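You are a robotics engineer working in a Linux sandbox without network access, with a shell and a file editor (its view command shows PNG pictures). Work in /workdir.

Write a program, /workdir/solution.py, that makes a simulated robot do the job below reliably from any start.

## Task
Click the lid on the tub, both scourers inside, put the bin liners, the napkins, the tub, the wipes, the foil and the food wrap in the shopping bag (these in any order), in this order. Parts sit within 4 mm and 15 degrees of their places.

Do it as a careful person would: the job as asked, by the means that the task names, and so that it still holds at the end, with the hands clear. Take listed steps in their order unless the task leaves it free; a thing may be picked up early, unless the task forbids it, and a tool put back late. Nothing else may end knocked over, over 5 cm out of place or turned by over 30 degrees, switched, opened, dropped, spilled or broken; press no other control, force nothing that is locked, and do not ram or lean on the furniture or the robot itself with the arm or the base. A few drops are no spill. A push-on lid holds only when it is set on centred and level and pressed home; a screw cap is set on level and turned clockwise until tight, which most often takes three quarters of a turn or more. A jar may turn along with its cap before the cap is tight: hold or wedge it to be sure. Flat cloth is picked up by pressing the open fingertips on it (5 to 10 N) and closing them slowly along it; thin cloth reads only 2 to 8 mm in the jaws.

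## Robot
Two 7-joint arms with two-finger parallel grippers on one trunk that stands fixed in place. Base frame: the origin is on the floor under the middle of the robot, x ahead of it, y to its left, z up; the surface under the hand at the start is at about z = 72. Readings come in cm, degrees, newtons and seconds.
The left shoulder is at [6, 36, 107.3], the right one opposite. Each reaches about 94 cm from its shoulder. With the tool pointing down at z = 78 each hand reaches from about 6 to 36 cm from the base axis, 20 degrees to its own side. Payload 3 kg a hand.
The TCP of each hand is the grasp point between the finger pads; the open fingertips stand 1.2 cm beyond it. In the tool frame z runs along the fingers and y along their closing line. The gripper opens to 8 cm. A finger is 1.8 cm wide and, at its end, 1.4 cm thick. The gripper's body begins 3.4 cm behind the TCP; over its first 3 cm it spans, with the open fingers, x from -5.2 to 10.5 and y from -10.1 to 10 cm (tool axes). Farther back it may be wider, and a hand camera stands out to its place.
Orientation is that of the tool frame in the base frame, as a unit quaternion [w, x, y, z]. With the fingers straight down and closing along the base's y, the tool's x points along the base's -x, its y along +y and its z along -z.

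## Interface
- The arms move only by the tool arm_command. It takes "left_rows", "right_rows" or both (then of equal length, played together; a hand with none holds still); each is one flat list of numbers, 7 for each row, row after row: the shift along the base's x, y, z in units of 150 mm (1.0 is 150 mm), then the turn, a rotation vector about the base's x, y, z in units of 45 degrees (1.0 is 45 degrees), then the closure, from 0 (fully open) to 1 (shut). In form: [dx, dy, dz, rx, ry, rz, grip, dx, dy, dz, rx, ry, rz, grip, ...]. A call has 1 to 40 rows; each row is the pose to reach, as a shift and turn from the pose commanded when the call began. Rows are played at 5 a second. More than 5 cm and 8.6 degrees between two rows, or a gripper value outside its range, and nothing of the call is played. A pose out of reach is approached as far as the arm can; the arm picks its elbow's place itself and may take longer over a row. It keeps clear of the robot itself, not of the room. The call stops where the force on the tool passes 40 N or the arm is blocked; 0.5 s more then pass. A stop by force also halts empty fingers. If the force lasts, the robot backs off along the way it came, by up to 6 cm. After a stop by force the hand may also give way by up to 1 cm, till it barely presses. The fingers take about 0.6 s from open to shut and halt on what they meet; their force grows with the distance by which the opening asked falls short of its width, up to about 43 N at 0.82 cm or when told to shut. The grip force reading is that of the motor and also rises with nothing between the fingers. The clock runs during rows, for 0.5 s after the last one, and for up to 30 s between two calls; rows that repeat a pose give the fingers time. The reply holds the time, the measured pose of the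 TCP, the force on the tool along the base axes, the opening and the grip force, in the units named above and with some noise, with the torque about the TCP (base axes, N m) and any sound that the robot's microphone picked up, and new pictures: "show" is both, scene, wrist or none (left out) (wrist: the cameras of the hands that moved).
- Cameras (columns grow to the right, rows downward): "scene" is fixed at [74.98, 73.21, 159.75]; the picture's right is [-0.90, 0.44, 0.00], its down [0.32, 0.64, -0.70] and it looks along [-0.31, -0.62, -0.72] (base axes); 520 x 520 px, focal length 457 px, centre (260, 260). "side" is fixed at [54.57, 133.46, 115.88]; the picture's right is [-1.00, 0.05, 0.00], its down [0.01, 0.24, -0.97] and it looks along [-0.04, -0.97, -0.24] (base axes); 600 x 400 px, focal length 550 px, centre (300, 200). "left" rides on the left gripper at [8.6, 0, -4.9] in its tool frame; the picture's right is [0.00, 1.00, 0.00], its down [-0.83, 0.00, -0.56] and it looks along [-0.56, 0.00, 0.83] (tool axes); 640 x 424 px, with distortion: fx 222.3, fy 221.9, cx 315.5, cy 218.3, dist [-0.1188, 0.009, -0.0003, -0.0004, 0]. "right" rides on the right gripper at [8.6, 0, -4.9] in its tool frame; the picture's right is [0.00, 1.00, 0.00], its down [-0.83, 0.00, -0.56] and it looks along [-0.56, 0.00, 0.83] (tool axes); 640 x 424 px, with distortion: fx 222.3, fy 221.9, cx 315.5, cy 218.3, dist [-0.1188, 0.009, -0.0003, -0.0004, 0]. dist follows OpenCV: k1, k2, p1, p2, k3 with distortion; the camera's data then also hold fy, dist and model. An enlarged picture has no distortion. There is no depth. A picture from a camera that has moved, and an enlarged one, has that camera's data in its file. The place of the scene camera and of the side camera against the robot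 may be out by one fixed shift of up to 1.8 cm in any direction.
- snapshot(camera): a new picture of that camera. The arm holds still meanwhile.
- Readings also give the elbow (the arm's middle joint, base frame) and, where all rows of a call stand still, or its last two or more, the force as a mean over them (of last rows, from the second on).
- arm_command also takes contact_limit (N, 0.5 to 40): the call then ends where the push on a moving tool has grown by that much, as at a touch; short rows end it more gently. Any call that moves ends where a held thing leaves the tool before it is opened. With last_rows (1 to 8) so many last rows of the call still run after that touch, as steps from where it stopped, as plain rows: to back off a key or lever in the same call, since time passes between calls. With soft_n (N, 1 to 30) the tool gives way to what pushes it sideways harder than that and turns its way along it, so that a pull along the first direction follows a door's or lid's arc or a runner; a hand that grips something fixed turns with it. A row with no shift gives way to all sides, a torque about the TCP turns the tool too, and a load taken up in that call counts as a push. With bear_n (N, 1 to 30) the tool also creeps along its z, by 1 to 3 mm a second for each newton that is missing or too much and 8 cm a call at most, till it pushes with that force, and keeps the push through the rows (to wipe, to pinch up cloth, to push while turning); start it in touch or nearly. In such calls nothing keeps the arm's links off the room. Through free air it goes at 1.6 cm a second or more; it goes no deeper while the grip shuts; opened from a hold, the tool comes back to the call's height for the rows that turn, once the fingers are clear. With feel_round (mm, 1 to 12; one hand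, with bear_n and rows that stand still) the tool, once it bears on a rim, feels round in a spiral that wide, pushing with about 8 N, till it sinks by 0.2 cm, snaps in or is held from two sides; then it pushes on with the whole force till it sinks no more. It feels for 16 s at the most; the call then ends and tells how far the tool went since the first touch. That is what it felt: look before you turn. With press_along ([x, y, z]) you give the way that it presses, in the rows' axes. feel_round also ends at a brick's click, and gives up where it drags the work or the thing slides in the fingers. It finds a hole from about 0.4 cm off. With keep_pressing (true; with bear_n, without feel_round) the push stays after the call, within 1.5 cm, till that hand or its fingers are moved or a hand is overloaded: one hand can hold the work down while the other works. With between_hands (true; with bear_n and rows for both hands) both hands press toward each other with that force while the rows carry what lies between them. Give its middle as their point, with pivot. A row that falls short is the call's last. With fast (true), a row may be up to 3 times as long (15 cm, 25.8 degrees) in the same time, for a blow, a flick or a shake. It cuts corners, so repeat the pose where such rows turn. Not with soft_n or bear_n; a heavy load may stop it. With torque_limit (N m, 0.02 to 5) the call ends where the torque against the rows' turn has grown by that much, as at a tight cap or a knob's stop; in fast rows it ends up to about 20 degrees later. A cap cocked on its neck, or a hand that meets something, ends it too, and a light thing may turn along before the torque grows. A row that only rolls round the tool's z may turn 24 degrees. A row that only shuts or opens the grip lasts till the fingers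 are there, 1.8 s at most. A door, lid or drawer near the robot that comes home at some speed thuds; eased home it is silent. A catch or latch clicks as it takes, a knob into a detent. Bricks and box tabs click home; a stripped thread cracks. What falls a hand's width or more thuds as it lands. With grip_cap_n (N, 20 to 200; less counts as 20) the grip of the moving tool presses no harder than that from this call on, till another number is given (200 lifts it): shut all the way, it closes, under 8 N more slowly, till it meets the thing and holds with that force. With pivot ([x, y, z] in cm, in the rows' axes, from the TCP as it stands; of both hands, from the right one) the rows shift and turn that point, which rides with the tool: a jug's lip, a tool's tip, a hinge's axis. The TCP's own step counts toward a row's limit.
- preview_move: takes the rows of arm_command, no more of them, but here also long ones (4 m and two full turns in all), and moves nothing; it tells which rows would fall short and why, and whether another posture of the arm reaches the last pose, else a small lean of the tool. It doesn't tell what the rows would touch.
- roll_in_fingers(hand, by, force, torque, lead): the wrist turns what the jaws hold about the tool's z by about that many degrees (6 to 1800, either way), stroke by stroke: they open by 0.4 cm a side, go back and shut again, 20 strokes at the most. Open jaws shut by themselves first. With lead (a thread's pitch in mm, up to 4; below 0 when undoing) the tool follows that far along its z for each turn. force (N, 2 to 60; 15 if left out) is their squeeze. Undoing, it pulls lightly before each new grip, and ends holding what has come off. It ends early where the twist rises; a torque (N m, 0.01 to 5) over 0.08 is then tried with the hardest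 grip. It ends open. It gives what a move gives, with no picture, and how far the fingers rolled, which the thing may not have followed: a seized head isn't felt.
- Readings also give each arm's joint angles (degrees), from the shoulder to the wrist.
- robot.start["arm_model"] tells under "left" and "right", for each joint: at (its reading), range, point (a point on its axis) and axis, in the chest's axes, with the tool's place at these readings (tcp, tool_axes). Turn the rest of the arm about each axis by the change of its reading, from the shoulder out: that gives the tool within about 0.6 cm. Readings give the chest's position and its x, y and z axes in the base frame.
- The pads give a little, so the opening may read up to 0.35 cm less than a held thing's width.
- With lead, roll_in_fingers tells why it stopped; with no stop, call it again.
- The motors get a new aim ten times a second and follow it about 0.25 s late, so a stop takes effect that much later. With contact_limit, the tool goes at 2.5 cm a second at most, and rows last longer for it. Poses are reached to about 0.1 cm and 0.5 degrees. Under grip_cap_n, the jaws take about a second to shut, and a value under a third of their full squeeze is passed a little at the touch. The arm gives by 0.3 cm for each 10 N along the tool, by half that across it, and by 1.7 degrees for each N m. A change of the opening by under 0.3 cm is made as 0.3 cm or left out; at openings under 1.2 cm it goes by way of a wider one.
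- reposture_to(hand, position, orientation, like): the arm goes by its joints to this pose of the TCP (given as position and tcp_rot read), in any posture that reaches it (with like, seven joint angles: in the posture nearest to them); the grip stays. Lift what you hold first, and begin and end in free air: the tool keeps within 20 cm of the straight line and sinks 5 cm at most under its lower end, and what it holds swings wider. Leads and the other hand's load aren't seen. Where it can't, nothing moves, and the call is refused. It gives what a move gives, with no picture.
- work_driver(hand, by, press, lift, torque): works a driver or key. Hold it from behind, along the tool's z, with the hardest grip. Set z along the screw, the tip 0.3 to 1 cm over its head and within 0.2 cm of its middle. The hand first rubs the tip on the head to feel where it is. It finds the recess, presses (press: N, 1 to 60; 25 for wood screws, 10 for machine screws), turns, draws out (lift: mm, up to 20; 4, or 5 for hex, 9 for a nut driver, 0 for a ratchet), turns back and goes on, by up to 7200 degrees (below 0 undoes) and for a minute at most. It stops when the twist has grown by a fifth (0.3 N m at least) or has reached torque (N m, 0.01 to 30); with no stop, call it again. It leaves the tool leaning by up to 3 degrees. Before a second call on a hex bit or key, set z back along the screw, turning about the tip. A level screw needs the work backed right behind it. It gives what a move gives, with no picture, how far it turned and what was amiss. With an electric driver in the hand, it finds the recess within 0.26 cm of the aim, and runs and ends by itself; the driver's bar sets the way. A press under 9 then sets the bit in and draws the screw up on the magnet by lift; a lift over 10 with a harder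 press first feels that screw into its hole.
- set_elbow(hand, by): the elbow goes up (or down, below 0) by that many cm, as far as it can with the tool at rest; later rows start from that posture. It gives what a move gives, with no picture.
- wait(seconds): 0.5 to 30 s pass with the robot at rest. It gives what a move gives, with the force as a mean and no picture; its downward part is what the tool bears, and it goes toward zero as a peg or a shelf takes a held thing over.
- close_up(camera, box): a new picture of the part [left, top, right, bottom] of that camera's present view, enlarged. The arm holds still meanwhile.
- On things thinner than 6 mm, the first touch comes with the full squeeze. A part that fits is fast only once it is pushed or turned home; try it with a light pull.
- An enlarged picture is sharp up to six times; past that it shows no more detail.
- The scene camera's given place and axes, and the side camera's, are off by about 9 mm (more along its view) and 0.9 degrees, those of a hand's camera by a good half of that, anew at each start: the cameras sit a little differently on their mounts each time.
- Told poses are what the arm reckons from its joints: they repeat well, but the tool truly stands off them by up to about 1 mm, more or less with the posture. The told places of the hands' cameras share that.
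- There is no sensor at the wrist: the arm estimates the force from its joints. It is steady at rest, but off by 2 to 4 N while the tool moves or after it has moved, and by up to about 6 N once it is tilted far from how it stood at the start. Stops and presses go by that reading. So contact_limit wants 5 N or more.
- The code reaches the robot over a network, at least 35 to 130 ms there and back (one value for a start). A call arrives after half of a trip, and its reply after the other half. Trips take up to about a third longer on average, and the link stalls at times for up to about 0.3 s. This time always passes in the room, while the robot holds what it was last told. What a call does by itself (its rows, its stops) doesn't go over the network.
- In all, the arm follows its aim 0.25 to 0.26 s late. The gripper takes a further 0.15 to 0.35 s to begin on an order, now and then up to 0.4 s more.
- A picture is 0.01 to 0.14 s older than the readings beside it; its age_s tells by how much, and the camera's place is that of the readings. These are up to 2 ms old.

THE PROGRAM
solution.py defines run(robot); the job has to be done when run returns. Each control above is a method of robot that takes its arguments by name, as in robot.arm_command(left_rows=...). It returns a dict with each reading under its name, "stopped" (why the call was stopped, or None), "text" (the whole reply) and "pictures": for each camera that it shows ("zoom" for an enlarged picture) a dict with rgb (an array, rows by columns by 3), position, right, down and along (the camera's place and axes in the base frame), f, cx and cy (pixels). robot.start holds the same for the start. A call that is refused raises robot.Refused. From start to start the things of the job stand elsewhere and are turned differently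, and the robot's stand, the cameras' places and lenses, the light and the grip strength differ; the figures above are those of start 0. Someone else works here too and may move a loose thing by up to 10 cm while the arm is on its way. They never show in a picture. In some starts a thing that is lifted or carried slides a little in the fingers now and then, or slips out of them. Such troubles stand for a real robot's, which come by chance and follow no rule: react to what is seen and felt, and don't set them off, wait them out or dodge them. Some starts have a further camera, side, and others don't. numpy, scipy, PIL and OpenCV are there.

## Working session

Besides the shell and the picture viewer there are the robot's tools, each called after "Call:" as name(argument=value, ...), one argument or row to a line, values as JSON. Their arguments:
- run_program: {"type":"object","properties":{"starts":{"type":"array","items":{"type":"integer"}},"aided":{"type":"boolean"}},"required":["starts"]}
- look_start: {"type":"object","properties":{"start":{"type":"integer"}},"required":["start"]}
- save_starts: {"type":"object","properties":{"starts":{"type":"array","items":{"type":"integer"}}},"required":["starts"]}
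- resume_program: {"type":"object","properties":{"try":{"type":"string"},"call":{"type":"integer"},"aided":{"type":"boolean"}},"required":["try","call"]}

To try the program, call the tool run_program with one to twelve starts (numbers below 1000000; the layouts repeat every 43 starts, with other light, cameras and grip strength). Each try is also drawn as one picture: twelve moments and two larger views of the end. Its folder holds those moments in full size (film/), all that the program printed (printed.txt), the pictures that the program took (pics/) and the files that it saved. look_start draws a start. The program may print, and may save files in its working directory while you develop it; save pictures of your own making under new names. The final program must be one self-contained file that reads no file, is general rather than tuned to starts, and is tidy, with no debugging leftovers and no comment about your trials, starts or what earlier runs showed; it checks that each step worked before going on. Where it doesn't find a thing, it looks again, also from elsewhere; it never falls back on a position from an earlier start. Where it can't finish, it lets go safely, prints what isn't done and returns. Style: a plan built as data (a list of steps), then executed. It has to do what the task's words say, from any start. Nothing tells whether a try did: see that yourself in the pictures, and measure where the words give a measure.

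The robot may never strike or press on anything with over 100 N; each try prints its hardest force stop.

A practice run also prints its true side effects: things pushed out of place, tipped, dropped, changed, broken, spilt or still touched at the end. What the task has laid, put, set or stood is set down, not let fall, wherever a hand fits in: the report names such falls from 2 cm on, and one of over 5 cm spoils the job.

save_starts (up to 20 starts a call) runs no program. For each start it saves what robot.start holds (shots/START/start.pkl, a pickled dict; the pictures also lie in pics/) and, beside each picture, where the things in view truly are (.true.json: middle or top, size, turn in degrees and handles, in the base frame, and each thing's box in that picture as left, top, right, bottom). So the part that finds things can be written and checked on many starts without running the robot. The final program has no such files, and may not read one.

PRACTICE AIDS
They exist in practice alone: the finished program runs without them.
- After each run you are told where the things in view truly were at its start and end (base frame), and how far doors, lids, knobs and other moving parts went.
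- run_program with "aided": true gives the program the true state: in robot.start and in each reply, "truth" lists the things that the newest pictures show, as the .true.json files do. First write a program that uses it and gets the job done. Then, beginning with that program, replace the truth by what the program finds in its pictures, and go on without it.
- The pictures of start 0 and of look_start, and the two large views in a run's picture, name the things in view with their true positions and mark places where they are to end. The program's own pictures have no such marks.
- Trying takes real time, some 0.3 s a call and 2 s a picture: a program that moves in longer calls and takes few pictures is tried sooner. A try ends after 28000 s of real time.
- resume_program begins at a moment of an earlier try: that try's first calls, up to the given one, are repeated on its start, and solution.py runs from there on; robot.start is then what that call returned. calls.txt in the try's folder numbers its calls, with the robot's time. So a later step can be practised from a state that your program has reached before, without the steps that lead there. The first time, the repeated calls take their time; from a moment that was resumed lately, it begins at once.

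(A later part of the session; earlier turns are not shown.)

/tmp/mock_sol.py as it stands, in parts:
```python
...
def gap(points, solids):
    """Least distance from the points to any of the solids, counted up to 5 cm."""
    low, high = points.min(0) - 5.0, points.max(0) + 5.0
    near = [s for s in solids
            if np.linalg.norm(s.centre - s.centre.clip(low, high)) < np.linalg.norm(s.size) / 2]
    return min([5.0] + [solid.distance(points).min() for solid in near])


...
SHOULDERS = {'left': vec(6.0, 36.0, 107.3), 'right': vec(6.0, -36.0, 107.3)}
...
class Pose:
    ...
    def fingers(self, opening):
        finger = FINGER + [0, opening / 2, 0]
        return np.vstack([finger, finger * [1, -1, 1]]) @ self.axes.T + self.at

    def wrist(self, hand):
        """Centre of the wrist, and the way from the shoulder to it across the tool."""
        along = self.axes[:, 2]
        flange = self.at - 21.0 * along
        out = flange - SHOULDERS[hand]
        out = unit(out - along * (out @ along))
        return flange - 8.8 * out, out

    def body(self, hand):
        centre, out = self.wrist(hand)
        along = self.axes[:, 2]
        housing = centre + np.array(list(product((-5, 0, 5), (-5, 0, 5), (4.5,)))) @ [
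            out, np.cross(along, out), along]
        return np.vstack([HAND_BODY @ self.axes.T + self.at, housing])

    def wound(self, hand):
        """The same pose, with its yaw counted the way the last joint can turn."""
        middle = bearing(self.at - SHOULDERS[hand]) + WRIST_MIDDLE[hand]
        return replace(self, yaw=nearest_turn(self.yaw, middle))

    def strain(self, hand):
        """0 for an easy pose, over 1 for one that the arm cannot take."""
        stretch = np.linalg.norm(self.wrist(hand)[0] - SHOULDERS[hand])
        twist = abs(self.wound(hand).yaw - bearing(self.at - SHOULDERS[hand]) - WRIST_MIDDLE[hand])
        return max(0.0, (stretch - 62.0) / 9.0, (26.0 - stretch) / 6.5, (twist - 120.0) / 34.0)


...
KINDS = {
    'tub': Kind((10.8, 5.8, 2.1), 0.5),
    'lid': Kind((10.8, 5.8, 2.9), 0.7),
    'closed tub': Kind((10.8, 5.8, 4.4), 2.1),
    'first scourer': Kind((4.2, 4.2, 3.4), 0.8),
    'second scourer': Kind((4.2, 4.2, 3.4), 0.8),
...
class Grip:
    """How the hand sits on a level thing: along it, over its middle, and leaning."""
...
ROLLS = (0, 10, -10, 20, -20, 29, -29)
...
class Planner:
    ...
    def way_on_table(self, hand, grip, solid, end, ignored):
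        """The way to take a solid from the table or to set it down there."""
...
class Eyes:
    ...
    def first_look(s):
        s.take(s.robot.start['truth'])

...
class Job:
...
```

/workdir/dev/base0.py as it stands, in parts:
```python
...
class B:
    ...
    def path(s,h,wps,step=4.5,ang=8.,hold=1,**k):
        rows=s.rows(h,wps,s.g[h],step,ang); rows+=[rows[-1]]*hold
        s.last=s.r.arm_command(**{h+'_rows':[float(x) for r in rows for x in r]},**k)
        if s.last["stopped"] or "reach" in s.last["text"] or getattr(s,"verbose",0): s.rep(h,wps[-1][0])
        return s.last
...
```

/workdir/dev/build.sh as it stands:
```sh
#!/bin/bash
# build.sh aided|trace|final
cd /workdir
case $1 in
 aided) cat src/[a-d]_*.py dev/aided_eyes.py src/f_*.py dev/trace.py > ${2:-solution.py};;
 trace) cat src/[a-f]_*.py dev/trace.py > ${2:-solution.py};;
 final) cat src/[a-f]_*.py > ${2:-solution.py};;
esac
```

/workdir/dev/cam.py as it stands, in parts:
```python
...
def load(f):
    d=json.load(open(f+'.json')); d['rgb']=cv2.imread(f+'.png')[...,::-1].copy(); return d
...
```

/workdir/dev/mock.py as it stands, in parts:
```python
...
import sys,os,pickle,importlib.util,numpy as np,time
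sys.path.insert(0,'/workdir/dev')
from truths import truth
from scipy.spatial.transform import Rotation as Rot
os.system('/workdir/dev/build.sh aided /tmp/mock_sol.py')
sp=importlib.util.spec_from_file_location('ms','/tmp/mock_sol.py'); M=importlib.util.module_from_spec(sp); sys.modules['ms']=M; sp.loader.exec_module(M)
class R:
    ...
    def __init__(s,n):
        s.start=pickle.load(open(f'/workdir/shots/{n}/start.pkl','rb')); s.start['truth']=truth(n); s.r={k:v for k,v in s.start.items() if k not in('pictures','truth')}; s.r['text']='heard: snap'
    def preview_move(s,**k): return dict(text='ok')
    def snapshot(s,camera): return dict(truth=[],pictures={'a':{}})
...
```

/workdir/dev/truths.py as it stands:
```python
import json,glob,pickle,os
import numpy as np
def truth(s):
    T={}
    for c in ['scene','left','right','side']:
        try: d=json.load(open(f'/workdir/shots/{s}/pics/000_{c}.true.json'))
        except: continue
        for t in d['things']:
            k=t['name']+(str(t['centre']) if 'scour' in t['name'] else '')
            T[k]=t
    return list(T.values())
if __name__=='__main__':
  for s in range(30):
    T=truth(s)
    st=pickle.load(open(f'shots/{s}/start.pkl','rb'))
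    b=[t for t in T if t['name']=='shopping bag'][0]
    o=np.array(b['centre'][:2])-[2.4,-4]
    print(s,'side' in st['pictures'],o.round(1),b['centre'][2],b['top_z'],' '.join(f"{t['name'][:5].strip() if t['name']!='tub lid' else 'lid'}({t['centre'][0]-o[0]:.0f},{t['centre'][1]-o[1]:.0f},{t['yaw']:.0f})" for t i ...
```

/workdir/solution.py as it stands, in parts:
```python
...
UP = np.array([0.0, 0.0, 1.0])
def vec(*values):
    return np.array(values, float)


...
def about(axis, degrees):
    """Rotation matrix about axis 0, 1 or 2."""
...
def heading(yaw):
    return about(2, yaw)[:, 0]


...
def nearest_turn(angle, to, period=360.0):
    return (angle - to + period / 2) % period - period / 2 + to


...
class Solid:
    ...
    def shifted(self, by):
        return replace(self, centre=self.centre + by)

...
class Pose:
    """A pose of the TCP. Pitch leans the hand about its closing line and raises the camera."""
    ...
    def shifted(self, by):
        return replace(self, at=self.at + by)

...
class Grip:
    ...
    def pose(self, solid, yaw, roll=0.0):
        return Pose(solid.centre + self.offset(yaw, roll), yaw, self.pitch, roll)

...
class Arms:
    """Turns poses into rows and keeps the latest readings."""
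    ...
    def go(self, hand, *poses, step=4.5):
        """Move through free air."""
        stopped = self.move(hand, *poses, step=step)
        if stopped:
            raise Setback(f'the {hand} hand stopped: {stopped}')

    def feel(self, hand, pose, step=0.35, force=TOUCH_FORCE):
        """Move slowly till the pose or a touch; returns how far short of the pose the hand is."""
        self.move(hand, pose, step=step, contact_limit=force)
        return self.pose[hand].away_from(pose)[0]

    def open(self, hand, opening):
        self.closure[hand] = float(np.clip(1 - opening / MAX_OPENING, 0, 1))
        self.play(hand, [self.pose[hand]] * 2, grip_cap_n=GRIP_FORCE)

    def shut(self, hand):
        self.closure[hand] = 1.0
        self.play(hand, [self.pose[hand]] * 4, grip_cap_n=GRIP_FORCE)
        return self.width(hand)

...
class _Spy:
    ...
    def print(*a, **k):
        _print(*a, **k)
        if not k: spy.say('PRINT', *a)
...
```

Call:
run_program(
  starts=[0,1,3,4,6,8],
  aided=true,
)

```text
start 0: the program ran to its end; ended at 277 s after 150 calls; force stops 0; side effects: none; picture: runs/012_start0/film.png
truly, at the start (base frame, cm): tub middle [80.4, 26.1, 73.0], turned -14.0 degrees; steel scourer middle [61.0, 21.6, 73.7], turned 110.0 degrees; steel scourer middle [43.3, 30.6, 73.7], turned 65.0 degrees; tub lid middle [59.6, 31.8, 73.4], turned -167.0 degrees; bin liners middle [46.6, 45.4, 74.6], turned 151.0 degrees; shopping bag middle [52.4, -4.0, 79.2]; napkins middle [78.6, -22.7, 74.1], turned -133.0 degrees; wipes middle [70.1, -43.5, 73.6], turned -162.0 degrees; foil middle [40.5, -36.4, 74.1], turned 93.0 degrees; food wrap middle [52.7, -37.4, 74.1], turned 159.0 degrees
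truly, at the end (base frame, cm): tub middle [79.8, 27.1, 73.0], turned -14.0 degrees; steel scourer middle [77.5, 27.7, 74.1], turned 156.0 degrees; steel scourer middle [82.2, 26.5, 74.1], turned 42.0 degrees; tub lid middle [80.2, 27.0, 75.2], turned 166.0 degrees; bin liners middle [46.6, 45.4, 74.6], turned 151.0 degrees; shopping bag middle [52.4, -4.0, 79.2]; napkins middle [78.6, -22.7, 74.1], turned -133.0 degrees; wipes middle [70.1, -43.5, 73.6], turned -162.0 degrees; foil middle [40.5, -36.4, 74.1], turned 93.0 degrees; food wrap middle [52.7, -37.4, 74.1], turned 159.0 degrees
grip Grip(along=0, rise=np.float64(0.75), pitch=0)
(0.25, 0) 0 z0.27 17s d[0.29 0.08 2.2 ] y1 t4 tub moved [-0.5 -0.3] ['the left tool went since the first touch: [-0.49, -0.26, -0.28]']
(0, 0.25) 0 z0.01 18s d[-0.02  0.1   2.  ] y0 t1 tub moved [-0.2 -0.2] ['the left tool went since the first touch: [-0.38, -0.38, -0.25]']
(-0.15, -0.15) 1.5 z0.57 17s d[-0.22 -0.36  2.5 ] y2 t0 tub moved [0.2 0.6] ['the left tool went since the first touch: [0.0, 0.52, -0.07]']
(0, 0) -3 z0.54 17s d[-0.07 -0.12  2.5 ] y-3 t0 tub moved [0.3 0.6] ['the left tool went since the first touch: [0.17, 0.51, -0.03]']
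(-0.3, 0.2) 1 z0.54 17s d[-0.39  0.32  2.5 ] y1 t0 tub moved [0.4 0.4] ['the left tool went since the first touch: [0.26, 0.51, -0.01]']
final set() d[-0.02  0.1   2.  ] y0 t0 [-0.1, -2.0, 6.6]
after d[0. 0. 2.] y0 t0
73.4 0.5 3 set() 76.1 d[-0.1  -0.02  1.9 ] y0 t0
73.4 2 7 set() 79.8 d[0.1  0.02 2.1 ] y0 t0
74.3 0.5 3 set() 73.0 d[0.1  0.02 5.  ] y0 t0
74.3 0.5 7 set() 80.1 d[0.19 0.05 2.4 ] y0 t7
74.3 2 7 set() 73.0 d[0.49 0.12 9.2 ] y0 t4
end 276.7

start 1: the program ran to its end; ended at 249 s after 133 calls; force stops 1, the hardest at 40 N; side effects: wool tub is still touched; wool lid is still touched; picture: runs/012_start1/film.png
truly, at the start (base frame, cm): tub middle [35.7, 13.4, 73.0], turned -100.0 degrees; steel scourer middle [30.4, 26.6, 73.7], turned 105.0 degrees; steel scourer middle [66.6, -1.4, 73.7], turned 5.0 degrees; tub lid middle [42.1, 35.1, 73.4], turned -46.0 degrees; bin liners middle [55.2, 22.6, 74.6], turned 106.0 degrees; shopping bag middle [42.4, -14.0, 79.2]; napkins middle [60.9, -35.1, 74.1], turned 3.0 degrees; wipes middle [54.4, -56.8, 73.6], turned 76.0 degrees; foil middle [31.7, -43.5, 74.1], turned -88.0 degrees; food wrap middle [39.5, -47.6, 74.1], turned 171.0 degrees
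truly, at the end (base frame, cm): tub middle [36.4, 14.4, 73.0], turned -100.0 degrees; steel scourer middle [36.7, 16.9, 74.2], turned -179.0 degrees; steel scourer middle [36.0, 12.0, 74.2], turned -6.0 degrees; tub lid middle [36.6, 14.3, 76.3], turned -100.0 degrees; bin liners middle [55.2, 22.6, 74.6], turned 106.0 degrees; shopping bag middle [42.4, -14.0, 79.2]; napkins middle [60.9, -35.1, 74.1], turned 3.0 degrees; wipes middle [54.4, -56.8, 73.6], turned 76.0 degrees; foil middle [31.7, -43.5, 74.1], turned -88.0 degrees; food wrap middle [39.5, -47.6, 74.1], turned 171.0 degrees
grip Grip(along=0, rise=np.float64(0.75), pitch=0)
(0.25, 0) 0 z0.28 17s d[ 0.51 -0.01  2.2 ] y0 t4 tub moved [-0.3 -0.1] ['the left tool went since the first touch: [-0.36, -0.39, -0.29]']
(0, 0.25) 0 z0.61 17s d[-0.06  0.4   2.5 ] y1 t0 tub moved [ 0.1 -0.6] ['the left tool went since the first touch: [0.25, -0.45, -0.35]']
(-0.15, -0.15) 1.5 z0.59 17s d[-0.33 -0.46  2.5 ] y2 t0 tub moved [0.5 0.2] ['the left tool went since the first touch: [0.24, 0.46, -0.01]']
(0, 0) -3 z0.58 17s d[-0.06  0.29  2.5 ] y-1 t0 tub moved [0.  0.5] ['the left tool went since the first touch: [0.26, 0.52, -0.02]']
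(-0.3, 0.2) 1 z0.55 17s d[-0.05  0.3   2.5 ] y-1 t0 tub moved [0.3 0.6] ['the left tool went since the first touch: [0.22, 0.41, -0.02]']
final set() d[-0.1  -0.02  2.5 ] y0 t1 [-1.6, 1.8, 6.3]
after d[ 0.02 -0.1   2.  ] y0 t0
73.4 0.5 3 set() 73.0 d[0.  0.  4.9] y1 t0
73.4 2 7 set() 73.0 d[ 0.12 -0.08  9.1 ] y0 t0
Setback: the left hand stopped: stopped in row 8 (left hand): the force on the tool passed its limit at 40 N (the readings are from after the stop); the commanded pose is now the measured one
Not done: x
end 248.6

start 3: the program ran to its end; ended at 250 s after 142 calls; force stops 0; side effects: none; picture: runs/012_start3/film.png
truly, at the start (base frame, cm): tub middle [54.2, 21.0, 73.0], turned -43.0 degrees; steel scourer middle [55.7, 37.4, 73.7], turned 162.0 degrees; steel scourer middle [78.1, 24.3, 73.7], turned 59.0 degrees; tub lid middle [39.7, 34.4, 73.4], turned -147.0 degrees; bin liners middle [71.6, 6.5, 74.6], turned -115.0 degrees; shopping bag middle [47.4, -9.0, 79.2]; napkins middle [64.8, -20.5, 74.1], turned -85.0 degrees; wipes middle [69.2, -47.8, 73.6], turned 65.0 degrees; foil middle [37.1, -40.0, 74.1], turned -81.0 degrees; food wrap middle [46.1, -36.2, 74.1], turned -180.0 degrees
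truly, at the end (base frame, cm): tub middle [53.3, 21.7, 73.0], turned -44.0 degrees; steel scourer middle [51.6, 23.3, 74.1], turned 122.0 degrees; steel scourer middle [55.0, 20.0, 74.1], turned 2.0 degrees; tub lid middle [53.1, 21.9, 75.2], turned 136.0 degrees; bin liners middle [71.6, 6.5, 74.6], turned -115.0 degrees; shopping bag middle [47.4, -9.0, 79.2]; napkins middle [64.8, -20.5, 74.1], turned -85.0 degrees; wipes middle [69.2, -47.8, 73.6], turned 65.0 degrees; foil middle [37.1, -40.0, 74.1], turned -81.0 degrees; food wrap middle [46.1, -36.2, 74.1], turned -180.0 degrees
grip Grip(along=0, rise=np.float64(0.75), pitch=0)
(0.25, 0) 0 z0.23 17s d[ 0.42 -0.01  2.2 ] y1 t4 tub moved [-0.6  0.4] ['the left tool went since the first touch: [-0.44, 0.26, -0.26]']
(0, 0.25) 0 z0.58 17s d[-0.14  0.29  2.5 ] y0 t0 tub moved [0.5 0.1] ['the left tool went since the first touch: [0.44, 0.33, -0.33]']
(-0.15, -0.15) 1.5 z0.58 17s d[-0.49 -0.49  2.5 ] y3 t0 tub moved [0.  0.3] ['the left tool went since the first touch: [-0.5, 0.32, -0.01]']
(0, 0) -3 z0.57 17s d[0.   0.28 2.5 ] y-4 t0 tub moved [-0.5  0.1] ['the left tool went since the first touch: [-0.4, 0.36, -0.02]']
(-0.3, 0.2) 1 z0.55 17s d[-0.42  0.14  2.5 ] y2 t0 tub moved [-0.3  0.1] ['the left tool went since the first touch: [-0.48, 0.26, -0.01]']
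final set() d[0. 0. 2.] y0 t0 [-2.3, -1.2, 11.7]
after d[ 0.07 -0.07  2.  ] y0 t0
74.3 0.5 1.8 set() 74.7 d[0. 0. 2.] y-1 t1
74.3 0.5 4 set() 73.0 d[0.07 0.07 6.  ] y-1 t0
74.3 0.5 7 set() 73.0 d[0.   0.14 8.9 ] y1 t0
74.3 2 7 set() 80.1 d[-0.21  0.07  2.2 ] y0 t4
end 249.6

start 4: the program ran to its end; ended at 266 s after 141 calls; force stops 0; side effects: wool tub was dropped, not set down; tub was let fall 6 cm into its place; picture: runs/012_start4/film.png
truly, at the start (base frame, cm): tub middle [55.8, 50.7, 73.0], turned -84.0 degrees; steel scourer middle [49.6, 41.0, 73.7], turned 81.0 degrees; steel scourer middle [62.9, 31.6, 73.7], turned 46.0 degrees; tub lid middle [75.4, 38.5, 73.4], turned 140.0 degrees; bin liners middle [88.9, 30.7, 74.6], turned -171.0 degrees; shopping bag middle [62.4, 6.0, 79.2]; napkins middle [70.4, -21.5, 74.1], turned -71.0 degrees; wipes middle [81.6, -22.3, 73.6], turned 168.0 degrees; foil middle [51.3, -33.9, 74.1], turned -91.0 degrees; food wrap middle [57.8, -30.5, 74.1], turned 1.0 degrees
truly, at the end (base frame, cm): tub middle [55.1, 52.2, 73.0], turned -91.0 degrees; steel scourer middle [55.0, 49.7, 74.4], turned -22.0 degrees; steel scourer middle [55.0, 54.6, 74.1], turned 57.0 degrees; tub lid middle [55.0, 51.9, 75.5], turned 93.0 degrees; bin liners middle [88.9, 30.7, 74.6], turned -171.0 degrees; shopping bag middle [62.4, 6.0, 79.2]; napkins middle [70.4, -21.5, 74.1], turned -71.0 degrees; wipes middle [81.6, -22.3, 73.6], turned 168.0 degrees; foil middle [51.3, -33.9, 74.1], turned -91.0 degrees; food wrap middle [57.8, -30.5, 74.1], turned 1.0 degrees
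grip Grip(along=0, rise=np.float64(0.75), pitch=0)
(0.25, 0) 0 z0.34 17s d[ 0.4  -0.03  2.1 ] y0 t4 tub moved [ 0.1 -0.3] ['the left tool went since the first touch: [0.04, -0.54, -0.28]']
(0, 0.25) 0 z0.67 17s d[-0.09  0.2   2.6 ] y-1 t0 tub moved [-0.5 -0.5] ['the left tool went since the first touch: [-0.45, -0.35, -0.3]']
(-0.15, -0.15) 1.5 z0.68 17s d[-0.2 -0.1  2.5] y2 t0 tub moved [0.2 0.5] ['the left tool went since the first touch: [0.23, 0.51, 0.0]']
(0, 0) -3 z0.65 17s d[0.  0.  2.5] y-3 t0 tub moved [-0.5  0.4] ['the left tool went since the first touch: [-0.45, 0.26, -0.02]']
(-0.3, 0.2) 1 z0.62 17s d[-0.29  0.31  2.5 ] y0 t0 tub moved [0.1 0.6] ['the left tool went since the first touch: [0.23, 0.47, -0.01]']
final set() d[-0.1  0.1  2. ] y0 t0 [-2.2, -2.5, 5.6]
after d[-0.1  0.1  2. ] y0 t0
74.3 0.5 1.8 set() 74.9 d[0.  0.  1.9] y0 t0
74.3 0.5 4 set() 76.9 d[0.  0.  2.1] y-1 t0
74.3 0.5 7 set() 79.8 d[0.  0.  2.1] y-1 t0
74.3 2 7 set() 79.8 d[0.  0.  2.1] y-1 t0
end 265.8

start 6: the program ran to its end; ended at 214 s after 126 calls; force stops 0; side effects: tub was let fall 4 cm into its place; picture: runs/012_start6/film.png
truly, at the start (base frame, cm): tub middle [61.2, 35.8, 73.0], turned -105.0 degrees; steel scourer middle [49.5, 42.1, 73.7], turned 87.0 degrees; steel scourer middle [40.9, 20.8, 73.7], turned -34.0 degrees; tub lid middle [52.8, 21.4, 73.4], turned 94.0 degrees; bin liners middle [79.1, 16.4, 74.6], turned 157.0 degrees; shopping bag middle [52.4, -4.0, 79.2]; napkins middle [72.3, -30.3, 74.1], turned -130.0 degrees; wipes middle [69.3, -47.3, 73.6], turned -128.0 degrees; foil middle [41.6, -31.6, 74.1], turned -100.0 degrees; food wrap middle [50.7, -33.5, 74.1], turned 179.0 degrees
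truly, at the end (base frame, cm): tub middle [59.9, 37.0, 73.0], turned -102.0 degrees; steel scourer middle [60.5, 39.3, 74.6], turned 104.0 degrees; steel scourer middle [59.5, 34.5, 74.6], turned -98.0 degrees; tub lid middle [59.6, 37.0, 75.5], turned 78.0 degrees; bin liners middle [79.1, 16.4, 74.6], turned 157.0 degrees; shopping bag middle [52.4, -4.0, 79.2]; napkins middle [72.3, -30.3, 74.1], turned -130.0 degrees; wipes middle [69.3, -47.3, 73.6], turned -128.0 degrees; foil middle [41.6, -31.6, 74.1], turned -100.0 degrees; food wrap middle [50.7, -33.5, 74.1], turned 179.0 degrees
grip Grip(along=0, rise=np.float64(0.75), pitch=0)
(0.25, 0) 0 z0.03 17s d[-0.1  -0.03  2.  ] y0 t0 tub moved [-0.3  0.2] ['the left tool went since the first touch: [-0.28, 0.45, -0.56]']
(0, 0.25) 0 z0.59 17s d[-0.17  0.26  2.5 ] y0 t0 tub moved [-0.5  0.2] ['the left tool went since the first touch: [-0.51, 0.24, -0.02]']
(-0.15, -0.15) 1.5 z0.56 17s d[-0.21 -0.37  2.5 ] y1 t0 tub moved [-0.2  0.2] ['the left tool went since the first touch: [-0.39, 0.31, -0.02]']
(0, 0) -3 z0.55 17s d[-0.1  -0.03  2.5 ] y-3 t0 tub moved [-0.4  0.2] ['the left tool went since the first touch: [-0.43, 0.29, -0.03]']
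(-0.3, 0.2) 1 z0.51 17s d[-0.37  0.21  2.5 ] y2 t0 tub moved [-0.3  0.1] ['the left tool went since the first touch: [-0.48, 0.15, -0.03]']
final {'snap'} d[0.  0.  1.9] y0 t0 [-2.1, -0.1, 3.6]
after d[0.  0.  1.9] y0 t0
74.3 0.5 1.8 set() 74.8 d[0.  0.  1.8] y0 t0
74.3 0.5 4 set() 77.1 d[0.  0.  1.8] y0 t0
end 214.4

start 8: the program ran to its end; ended at 222 s after 122 calls; force stops 0; side effects: shop bag is still touched; picture: runs/012_start8/film.png
truly, at the start (base frame, cm): tub middle [43.8, 28.5, 73.0], turned -180.0 degrees; steel scourer middle [61.2, 23.3, 73.7], turned 29.0 degrees; steel scourer middle [33.4, 42.9, 73.7], turned -146.0 degrees; tub lid middle [50.0, 41.0, 73.4], turned -89.0 degrees; bin liners middle [63.7, 40.8, 74.6], turned -56.0 degrees; shopping bag middle [47.4, 1.0, 79.2]; napkins middle [73.8, -14.0, 74.1], turned 51.0 degrees; wipes middle [55.9, -36.6, 73.6], turned -34.0 degrees; foil middle [36.2, -40.2, 74.1], turned -85.0 degrees; food wrap middle [43.9, -29.5, 74.1], turned -177.0 degrees
truly, at the end (base frame, cm): tub middle [41.7, 27.1, 73.0], turned 176.0 degrees; steel scourer middle [44.1, 27.0, 74.1], turned -61.0 degrees; steel scourer middle [39.3, 27.3, 74.1], turned -174.0 degrees; tub lid middle [41.7, 27.1, 75.0], turned -4.0 degrees; bin liners middle [63.7, 40.8, 74.6], turned -56.0 degrees; shopping bag middle [47.4, 1.0, 79.2]; napkins middle [73.8, -14.0, 74.1], turned 51.0 degrees; wipes middle [55.9, -36.6, 73.6], turned -34.0 degrees; foil middle [36.2, -40.2, 74.1], turned -85.0 degrees; food wrap middle [43.9, -29.5, 74.1], turned -177.0 degrees
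grip Grip(along=0, rise=np.float64(0.75), pitch=-15)
(0.25, 0) 0 z0.55 17s d[-0.01 -0.2   2.5 ] y0 t1 tub moved [-0.4 -0.6] ['the left tool went since the first touch: [-0.27, -0.47, -0.05]']
(0, 0.25) 0 z0.54 17s d[-0.11  0.4   2.5 ] y0 t1 tub moved [-0.2 -0.4] ['the left tool went since the first touch: [-0.17, -0.54, -0.05]']
(-0.15, -0.15) 1.5 z0.57 17s d[-0.59 -0.22  2.5 ] y4 t0 tub moved [-0.4 -0.6] ['the left tool went since the first touch: [-0.11, -0.53, -0.01]']
(0, 0) -3 z0.58 17s d[-0.56  0.54  2.5 ] y1 t0 tub moved [-0.4  0. ] ['the left tool went since the first touch: [-0.04, -0.57, 0.0]']
(-0.3, 0.2) 1 z0.56 18s d[-0.55  0.34  2.5 ] y2 t0 tub moved [-0.6  0.5] ['the left tool went since the first touch: [-0.46, 0.32, 0.0]']
final {'snap'} d[0.  0.  1.8] y1 t0 [0.1, -1.7, 2.2]
after d[0.  0.  1.9] y1 t0
73.4 0.5 3 {'pop'} 76.0 d[0.  0.  2.1] y0 t1
end 221.6
```

```bash
cd /workdir && tail -22 runs/012_start8/log.txt | cut -c1-200; echo; tail -24 runs/012_start6/log.txt | cut -c1-200
```

```text
#105 t=194.7 shot 21 left
#105 t=194.7 PRINT (-0.3, 0.2) 1 z0.56 18s d[-0.55  0.34  2.5 ] y2 t0 tub moved [-0.6  0.5] ['the left tool went since the first touch: [-0.46, 0.32, 0.0]']
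#106 t=196.0 l 3 [42.04, 27.14, 76.77] F [-2.5, -1.5, 0.5] w 5.8 
#107 t=196.0 shot 22 left
#108 t=197.1 l 2 [41.7, 27.44, 76.84] F [-1.4, -1.8, -0.1] w 5.8 
#109 t=198.1 l 2 [41.62, 27.36, 76.57] F [-2.1, -1.2, -0.1] w 5.8 
#110 t=207.0 l 3 [41.83, 27.15, 75.56] F [0.1, -1.7, 2.2] w 5.8 {'bear_n': 28, 'feel_round': 5} the left tool went since the first touch: [-0.02, -0.2, -0.11] heard: snap stopped in row 3 (left hand):
#111 t=207.0 shot 23 left
#111 t=207.0 PRINT final {'snap'} d[0.  0.  1.8] y1 t0 [0.1, -1.7, 2.2]
#112 t=208.5 l 2 [41.82, 27.18, 75.56] F [-0.4, -1.2, 1.4] w 8.0 
#113 t=209.8 l 3 [43.78, 28.52, 82.88] F [-2.4, -2.0, 0.7] w 8.0 
#114 t=209.8 shot 24 left
#114 t=209.8 PRINT after d[0.  0.  1.9] y1 t0
#115 t=211.3 l 4 [41.77, 27.09, 76.89] F [-1.4, -0.4, 1.5] w 8.0 
#116 t=212.9 l 5 [41.82, 27.1, 73.44] F [-1.2, 0.1, 1.4] w 8.0 
#117 t=215.5 l 4 [41.85, 27.07, 73.43] F [-0.7, 0.0, 1.5] w 5.93  heard: pop
#118 t=217.5 l 7 [41.84, 27.13, 76.41] F [-0.8, -0.5, 0.8] w 5.88 
#119 t=217.5 shot 25 left
#119 t=217.5 PRINT 73.4 0.5 3 {'pop'} 76.0 d[0.  0.  2.1] y0 t1
#120 t=219.0 l 4 [41.8, 27.12, 74.08] F [-1.1, -0.8, 1.1] w 5.88 
#121 t=220.2 l 3 [41.73, 27.11, 73.5] F [-2.1, -1.6, 4.7] w 5.88 {'contact_limit': 8}
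#122 t=221.6 l 2 [41.74, 27.11, 73.5] F [-1.8, -0.8, 2.2] w 7.99 

#107 t=190.5 shot 22 left
#107 t=190.5 PRINT final {'snap'} d[0.  0.  1.9] y0 t0 [-2.1, -0.1, 3.6]
#108 t=192.0 l 2 [59.44, 37.01, 75.41] F [-0.6, 0.4, 0.6] w 8.01 
#109 t=193.1 l 3 [61.19, 35.9, 83.03] F [-0.5, 0.6, -1.9] w 8.01 
#110 t=193.1 shot 23 left
#110 t=193.1 PRINT after d[0.  0.  1.9] y0 t0
#111 t=194.5 l 3 [59.57, 36.91, 77.72] F [-1.0, 0.7, 1.7] w 8.01 
#112 t=196.1 l 5 [59.45, 36.98, 74.31] F [-1.0, 0.1, -0.6] w 8.01 
#113 t=198.1 l 4 [59.45, 36.98, 74.32] F [-0.6, 0.2, -0.5] w 5.84 
#114 t=199.7 l 5 [59.55, 37.05, 76.12] F [0.1, 0.5, -1.3] w 5.84 
#115 t=199.7 shot 24 left
#115 t=199.7 PRINT 74.3 0.5 1.8 set() 74.8 d[0.  0.  1.8] y0 t0
#116 t=200.9 l 3 [59.52, 36.97, 74.99] F [-1.3, 0.1, 0.4] w 5.84 
#117 t=202.0 l 3 [59.47, 36.99, 74.34] F [-0.3, 1.0, 0.1] w 5.84 {'contact_limit': 8}
#118 t=203.2 l 2 [59.46, 36.99, 74.34] F [-0.3, 1.0, 0.3] w 8.01 
#119 t=204.1 l 2 [59.59, 37.08, 77.79] F [0.7, -0.1, -0.5] w 8.01 
#120 t=205.7 l 5 [59.58, 36.95, 74.26] F [-1.2, 0.6, 0.3] w 8.01 
#121 t=207.5 l 4 [59.59, 36.95, 74.27] F [-1.1, 0.7, 0.2] w 5.81 
#122 t=210.0 l 10 [59.64, 37.01, 78.27] F [0.9, 0.3, -2.4] w 5.81 
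#123 t=210.0 shot 25 left
#123 t=210.0 PRINT 74.3 0.5 4 set() 77.1 d[0.  0.  1.8] y0 t0
#124 t=211.8 l 5 [59.62, 36.96, 75.16] F [0.1, 0.1, 1.7] w 5.81  heard: pop
#125 t=213.0 l 4 [59.67, 37.09, 75.06] F [0.4, 1.6, 0.2] w 5.81 {'contact_limit': 8} stopped in row 3 (left hand): the force on the tool changed by as much as was asked; the commanded pose now lies on
#126 t=214.4 l 2 [59.63, 36.98, 75.06] F [0.7, 1.6, -0.4] w 8.01 
```

View /workdir/runs/012_start8/film.png

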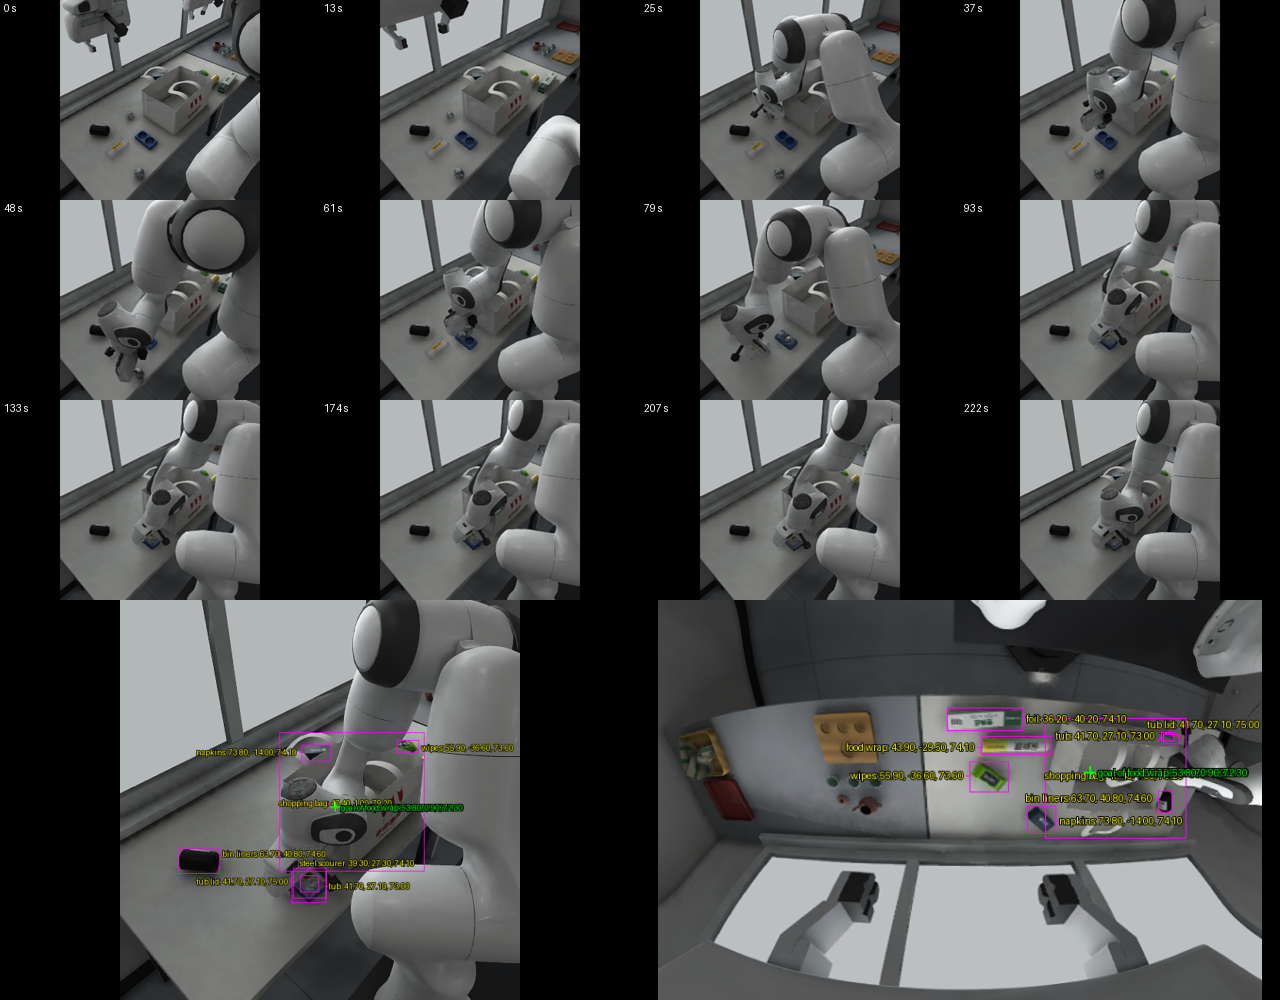

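```bash
cd /workdir && cat > dev/x3.py <<'E'

def run(rb):
    A=Arms(rb); h='left'; A.working=h
    def tr():
        r=rb.snapshot(camera=h); return {t['name']:t for t in r['truth']}
    def rel(T):
        t,l=T['tub'],T['tub lid']; d=(vec(*l['centre'])-t['centre'])@about(2,t['yaw'])
        return f"tubz {t['centre'][2]} d{d.round(2)} y{nearest_turn(l.get('yaw',t['yaw'])-t['yaw'],0,180):.0f} t{l.get('tilt')}"
    A.open(h,8); T=tr()
    for z,step,up,off in [(75.6,2,8,0),(75.6,4.5,12,1.2),(75.1,4.5,12,0),(75.1,4.5,12,1.2),(74.3,2,8,0),(74.3,2,8,1.2),(73.4,2,8,0)]:
        t=T['tub']; c=vec(*t['centre'])+off*heading(t['yaw']); p=Pose(vec(c[0],c[1],z),nearest_turn(t['yaw'],A.pose[h].yaw,180))
        A.go(h,p.shifted(3.5*UP)); A.go(h,p,step=1); w=A.shut(h); a=set(A.heard)
        A.go(h,p.shifted(up*UP),step=step); b=set(A.heard); T2=tr()
        A.go(h,p.shifted(.7*UP),step=step); print(z,step,up,off,w,a,b,A.heard,rel(T2))
        if A.heard: break
        A.feel(h,p.shifted(.05*UP)); A.open(h,8); T=tr()
E
dev/build.sh aided && cat dev/x3.py >> solution.py
```

```text
(no output)
```

Call:
resume_program(
  try="012_start6",
  call=110,
  aided=true,
)

```text
start 6: the program ran to its end; ended at 242 s after 44 calls; force stops 0; side effects: wool lid is still touched; picture: runs/013_start6/film.png
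truly, at the start (base frame, cm): tub middle [61.2, 35.8, 73.0], turned -105.0 degrees; steel scourer middle [49.5, 42.1, 73.7], turned 87.0 degrees; steel scourer middle [40.9, 20.8, 73.7], turned -34.0 degrees; tub lid middle [52.8, 21.4, 73.4], turned 94.0 degrees; bin liners middle [79.1, 16.4, 74.6], turned 157.0 degrees; shopping bag middle [52.4, -4.0, 79.2]; napkins middle [72.3, -30.3, 74.1], turned -130.0 degrees; wipes middle [69.3, -47.3, 73.6], turned -128.0 degrees; foil middle [41.6, -31.6, 74.1], turned -100.0 degrees; food wrap middle [50.7, -33.5, 74.1], turned 179.0 degrees
truly, at the end (base frame, cm): tub middle [59.9, 36.6, 73.0], turned -108.0 degrees; steel scourer middle [60.6, 38.9, 74.3], turned 149.0 degrees; steel scourer middle [59.0, 34.5, 74.6], turned -111.0 degrees; tub lid middle [59.7, 36.9, 75.6], turned 73.0 degrees; bin liners middle [79.1, 16.4, 74.6], turned 157.0 degrees; shopping bag middle [52.4, -4.0, 79.2]; napkins middle [72.3, -30.3, 74.1], turned -130.0 degrees; wipes middle [69.3, -47.3, 73.6], turned -128.0 degrees; foil middle [41.6, -31.6, 74.1], turned -100.0 degrees; food wrap middle [50.7, -33.5, 74.1], turned 179.0 degrees
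75.6 2 8 0 5.81 set() set() set() tubz 81.1 d[0.  0.  1.8] y0 t0
75.6 4.5 12 1.2 5.81 set() set() set() tubz 84.9 d[0.  0.  1.8] y0 t0
75.1 4.5 12 0 5.81 set() set() set() tubz 85.1 d[0.  0.  1.8] y0 t0
75.1 4.5 12 1.2 5.81 set() set() set() tubz 84.9 d[0.  0.  1.8] y0 t0
74.3 2 8 0 5.81 set() {'pop'} {'pop'} tubz 73.0 d[-0.16 -0.47  9.9 ] y2 t0
```

```bash
cd /workdir && cat > /tmp/far.py <<'E'
import sys; sys.path.insert(0,'dev')
from truths import truth
import numpy as np
for s in range(30):
    T=truth(s); b=[t for t in T if t['name']=='shopping bag'][0]['centre']
    o=[]
    for t in T:
        c=t['centre']; d=[(np.hypot(c[0]-6,c[1]-y),np.degrees(np.arctan2(c[1]-y,c[0]-6))) for y in(36,-36)]; d=min(d)
        if d[0]>73 and t['name']!='shopping bag':
            yaw=t.get('yaw',999)+(90 if t['name'] in('wipes','food wrap','bin liners') else 0)
            o.append(f"{t['name']}{c[:2]} d{d[0]:.0f} rel{(yaw-d[1]+90)%180-90:.0f}")
    print(s,b[:2],*o)
E
python3 /tmp/far.py
```

```text
0 [52.4, -4.0] tub[80.4, 26.1] d75 rel-6 napkins[78.6, -22.7] d74 rel37
1 [42.4, -14.0]
2 [62.4, 6.0] bin liners[88.9, 19.5] d85 rel83 napkins[85.3, -22.7] d80 rel26 wipes[84.5, -34.5] d79 rel-6
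3 [47.4, -9.0] steel scourer[78.1, 24.3] d73 rel68
4 [62.4, 6.0] bin liners[88.9, 30.7] d83 rel-77 wipes[81.6, -22.3] d77 rel68
5 [47.4, -19.0] tub lid[71.2, 0.6] d74 rel-53 napkins[79.0, -40.6] d73 rel-1
6 [52.4, -4.0] bin liners[79.1, 16.4] d76 rel82
7 [47.4, -9.0]
8 [47.4, 1.0]
9 [62.4, 6.0] tub lid[79.2, 24.3] d74 rel-27 napkins[89.2, -13.8] d86 rel70
10 [42.4, 36.0]
11 [42.4, -14.0]
12 [62.4, -4.0] bin liners[80.4, 18.5] d76 rel30 napkins[85.0, -24.5] d80 rel-44 wipes[84.2, -50.7] d80 rel-48
13 [52.4, -4.0]
14 [52.4, -4.0]
15 [62.4, -4.0] napkins[85.1, -22.1] d80 rel30 wipes[91.0, -37.6] d85 rel-12
16 [47.5, -29.0] steel scourer[72.7, -3.3] d74 rel72
17 [42.4, -44.0]
18 [47.4, 1.0]
19 [57.4, 1.0] bin liners[85.6, 33.1] d80 rel38 napkins[79.9, -18.1] d76 rel21
20 [42.4, -4.0]
21 [47.4, 1.0]
22 [42.4, -4.0]
23 [47.4, -9.0]
24 [52.4, -4.0] wipes[83.6, -37.3] d78 rel79
25 [47.4, 1.0]
26 [62.4, -14.0] steel scourer[77.5, 9.6] d76 rel77 bin liners[81.9, 27.3] d76 rel85 napkins[83.5, -33.9] d78 rel33 wipes[78.4, -53.5] d74 rel-15
27 [47.5, -29.0] bin liners[79.1, -10.8] d77 rel9 napkins[79.0, -39.9] d73 rel36
28 [47.4, 1.0]
29 [52.4, 6.0]
```

```bash
cd /workdir && cat > /tmp/dbg.py <<'E'
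import sys,os,pickle,importlib.util,numpy as np
sys.path.insert(0,'/workdir/dev')
from truths import truth
os.system('/workdir/dev/build.sh aided /tmp/mock_sol.py')
sp=importlib.util.spec_from_file_location('ms','/tmp/mock_sol.py'); M=importlib.util.module_from_spec(sp); sys.modules['ms']=M; sp.loader.exec_module(M)
from ms import *
def job(n):
    class R: pass
    r=R(); r.start=pickle.load(open(f'/workdir/shots/{n}/start.pkl','rb')); r.start['truth']=truth(n); j=Job(r); j.eyes.first_look(); return j
for n,name,hand in((2,'bin liners','left'),(9,'napkins','right')):
    j=job(n); s=j.world.loose[name]; out=[]
    for flip,sh,pitch,roll,skew in product((0,180),(0,1.5,-1.5,3,-3),(0,15,-15,28,-28,40,50),ROLLS if s.roll else (0,),(0,22,-22)):
        if abs(sh)>s.size[0]/2-2.4: continue
        g=Grip(sh,s.size[2]/2-KINDS[name].depth,pitch); e=g.pose(s,s.yaw+flip,roll); e=replace(e,yaw=e.yaw+skew).wound(hand)
        st=np.linalg.norm(e.wrist(hand)[0]-SHOULDERS[hand])
        if st<72: out.append((round(st,1),round(e.yaw),sh,pitch,roll,skew,round(e.strain(hand),2),round(j.planner.way_on_table(hand,g,s,e,(name,)).cost,1),round(e.body(hand)[:,2].min(),1),round(e.fingers(7.8)[:,2].min(),1),round(gap(e.body(hand),[s]),1)))
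    print(n,len(out)); 
    for o in sorted(out,key=lambda o:(o[7],o[0]))[:14]: print(*o)
E
OMP_NUM_THREADS=1 python3 /tmp/dbg.py
```

```text
2 181
67.8 -130 1.5 28 29 -22 0.64 inf 72.0 71.2 0.8
67.8 50 -1.5 -28 -29 -22 0.64 inf 72.0 71.2 0.8
67.9 -130 0 28 29 -22 0.66 inf 72.0 71.2 0.8
67.9 -130 1.5 40 29 -22 0.65 inf 71.4 71.2 0.5
67.9 50 0 -28 -29 -22 0.66 inf 72.0 71.2 0.8
68.0 -130 0 40 29 -22 0.66 inf 71.4 71.2 0.1
68.1 -130 1.5 15 29 -22 0.68 inf 72.6 71.3 1.3
68.1 -130 -1.5 28 29 -22 0.67 inf 72.0 71.2 0.8
68.1 -130 -1.5 40 29 -22 0.67 inf 71.4 71.2 0.1
68.1 50 1.5 -28 -29 -22 0.67 inf 72.0 71.2 0.8
68.1 50 -1.5 -15 -29 -22 0.68 inf 72.6 71.3 1.3
68.3 -130 0 15 29 -22 0.7 inf 72.6 71.3 1.3
68.3 -130 0 50 29 -22 0.7 inf 70.8 71.3 -0.3
68.3 -86 1.5 -15 29 22 0.7 inf 72.6 71.3 1.3
9 7
70.8 -117 3 50 0 -22 1.62 inf 74.4 73.7 0.6
71.1 -117 1.5 50 0 -22 1.65 inf 74.4 73.7 -0.3
71.3 -117 3 40 0 -22 1.62 inf 75.7 73.7 0.6
71.4 -117 0 50 0 -22 1.67 inf 74.4 73.7 -0.3
71.6 -117 1.5 40 0 -22 1.65 inf 75.7 73.7 0.3
71.8 -117 -1.5 50 0 -22 1.7 inf 74.4 73.7 -0.3
72.0 -117 0 40 0 -22 1.67 inf 75.7 73.7 0.3
```

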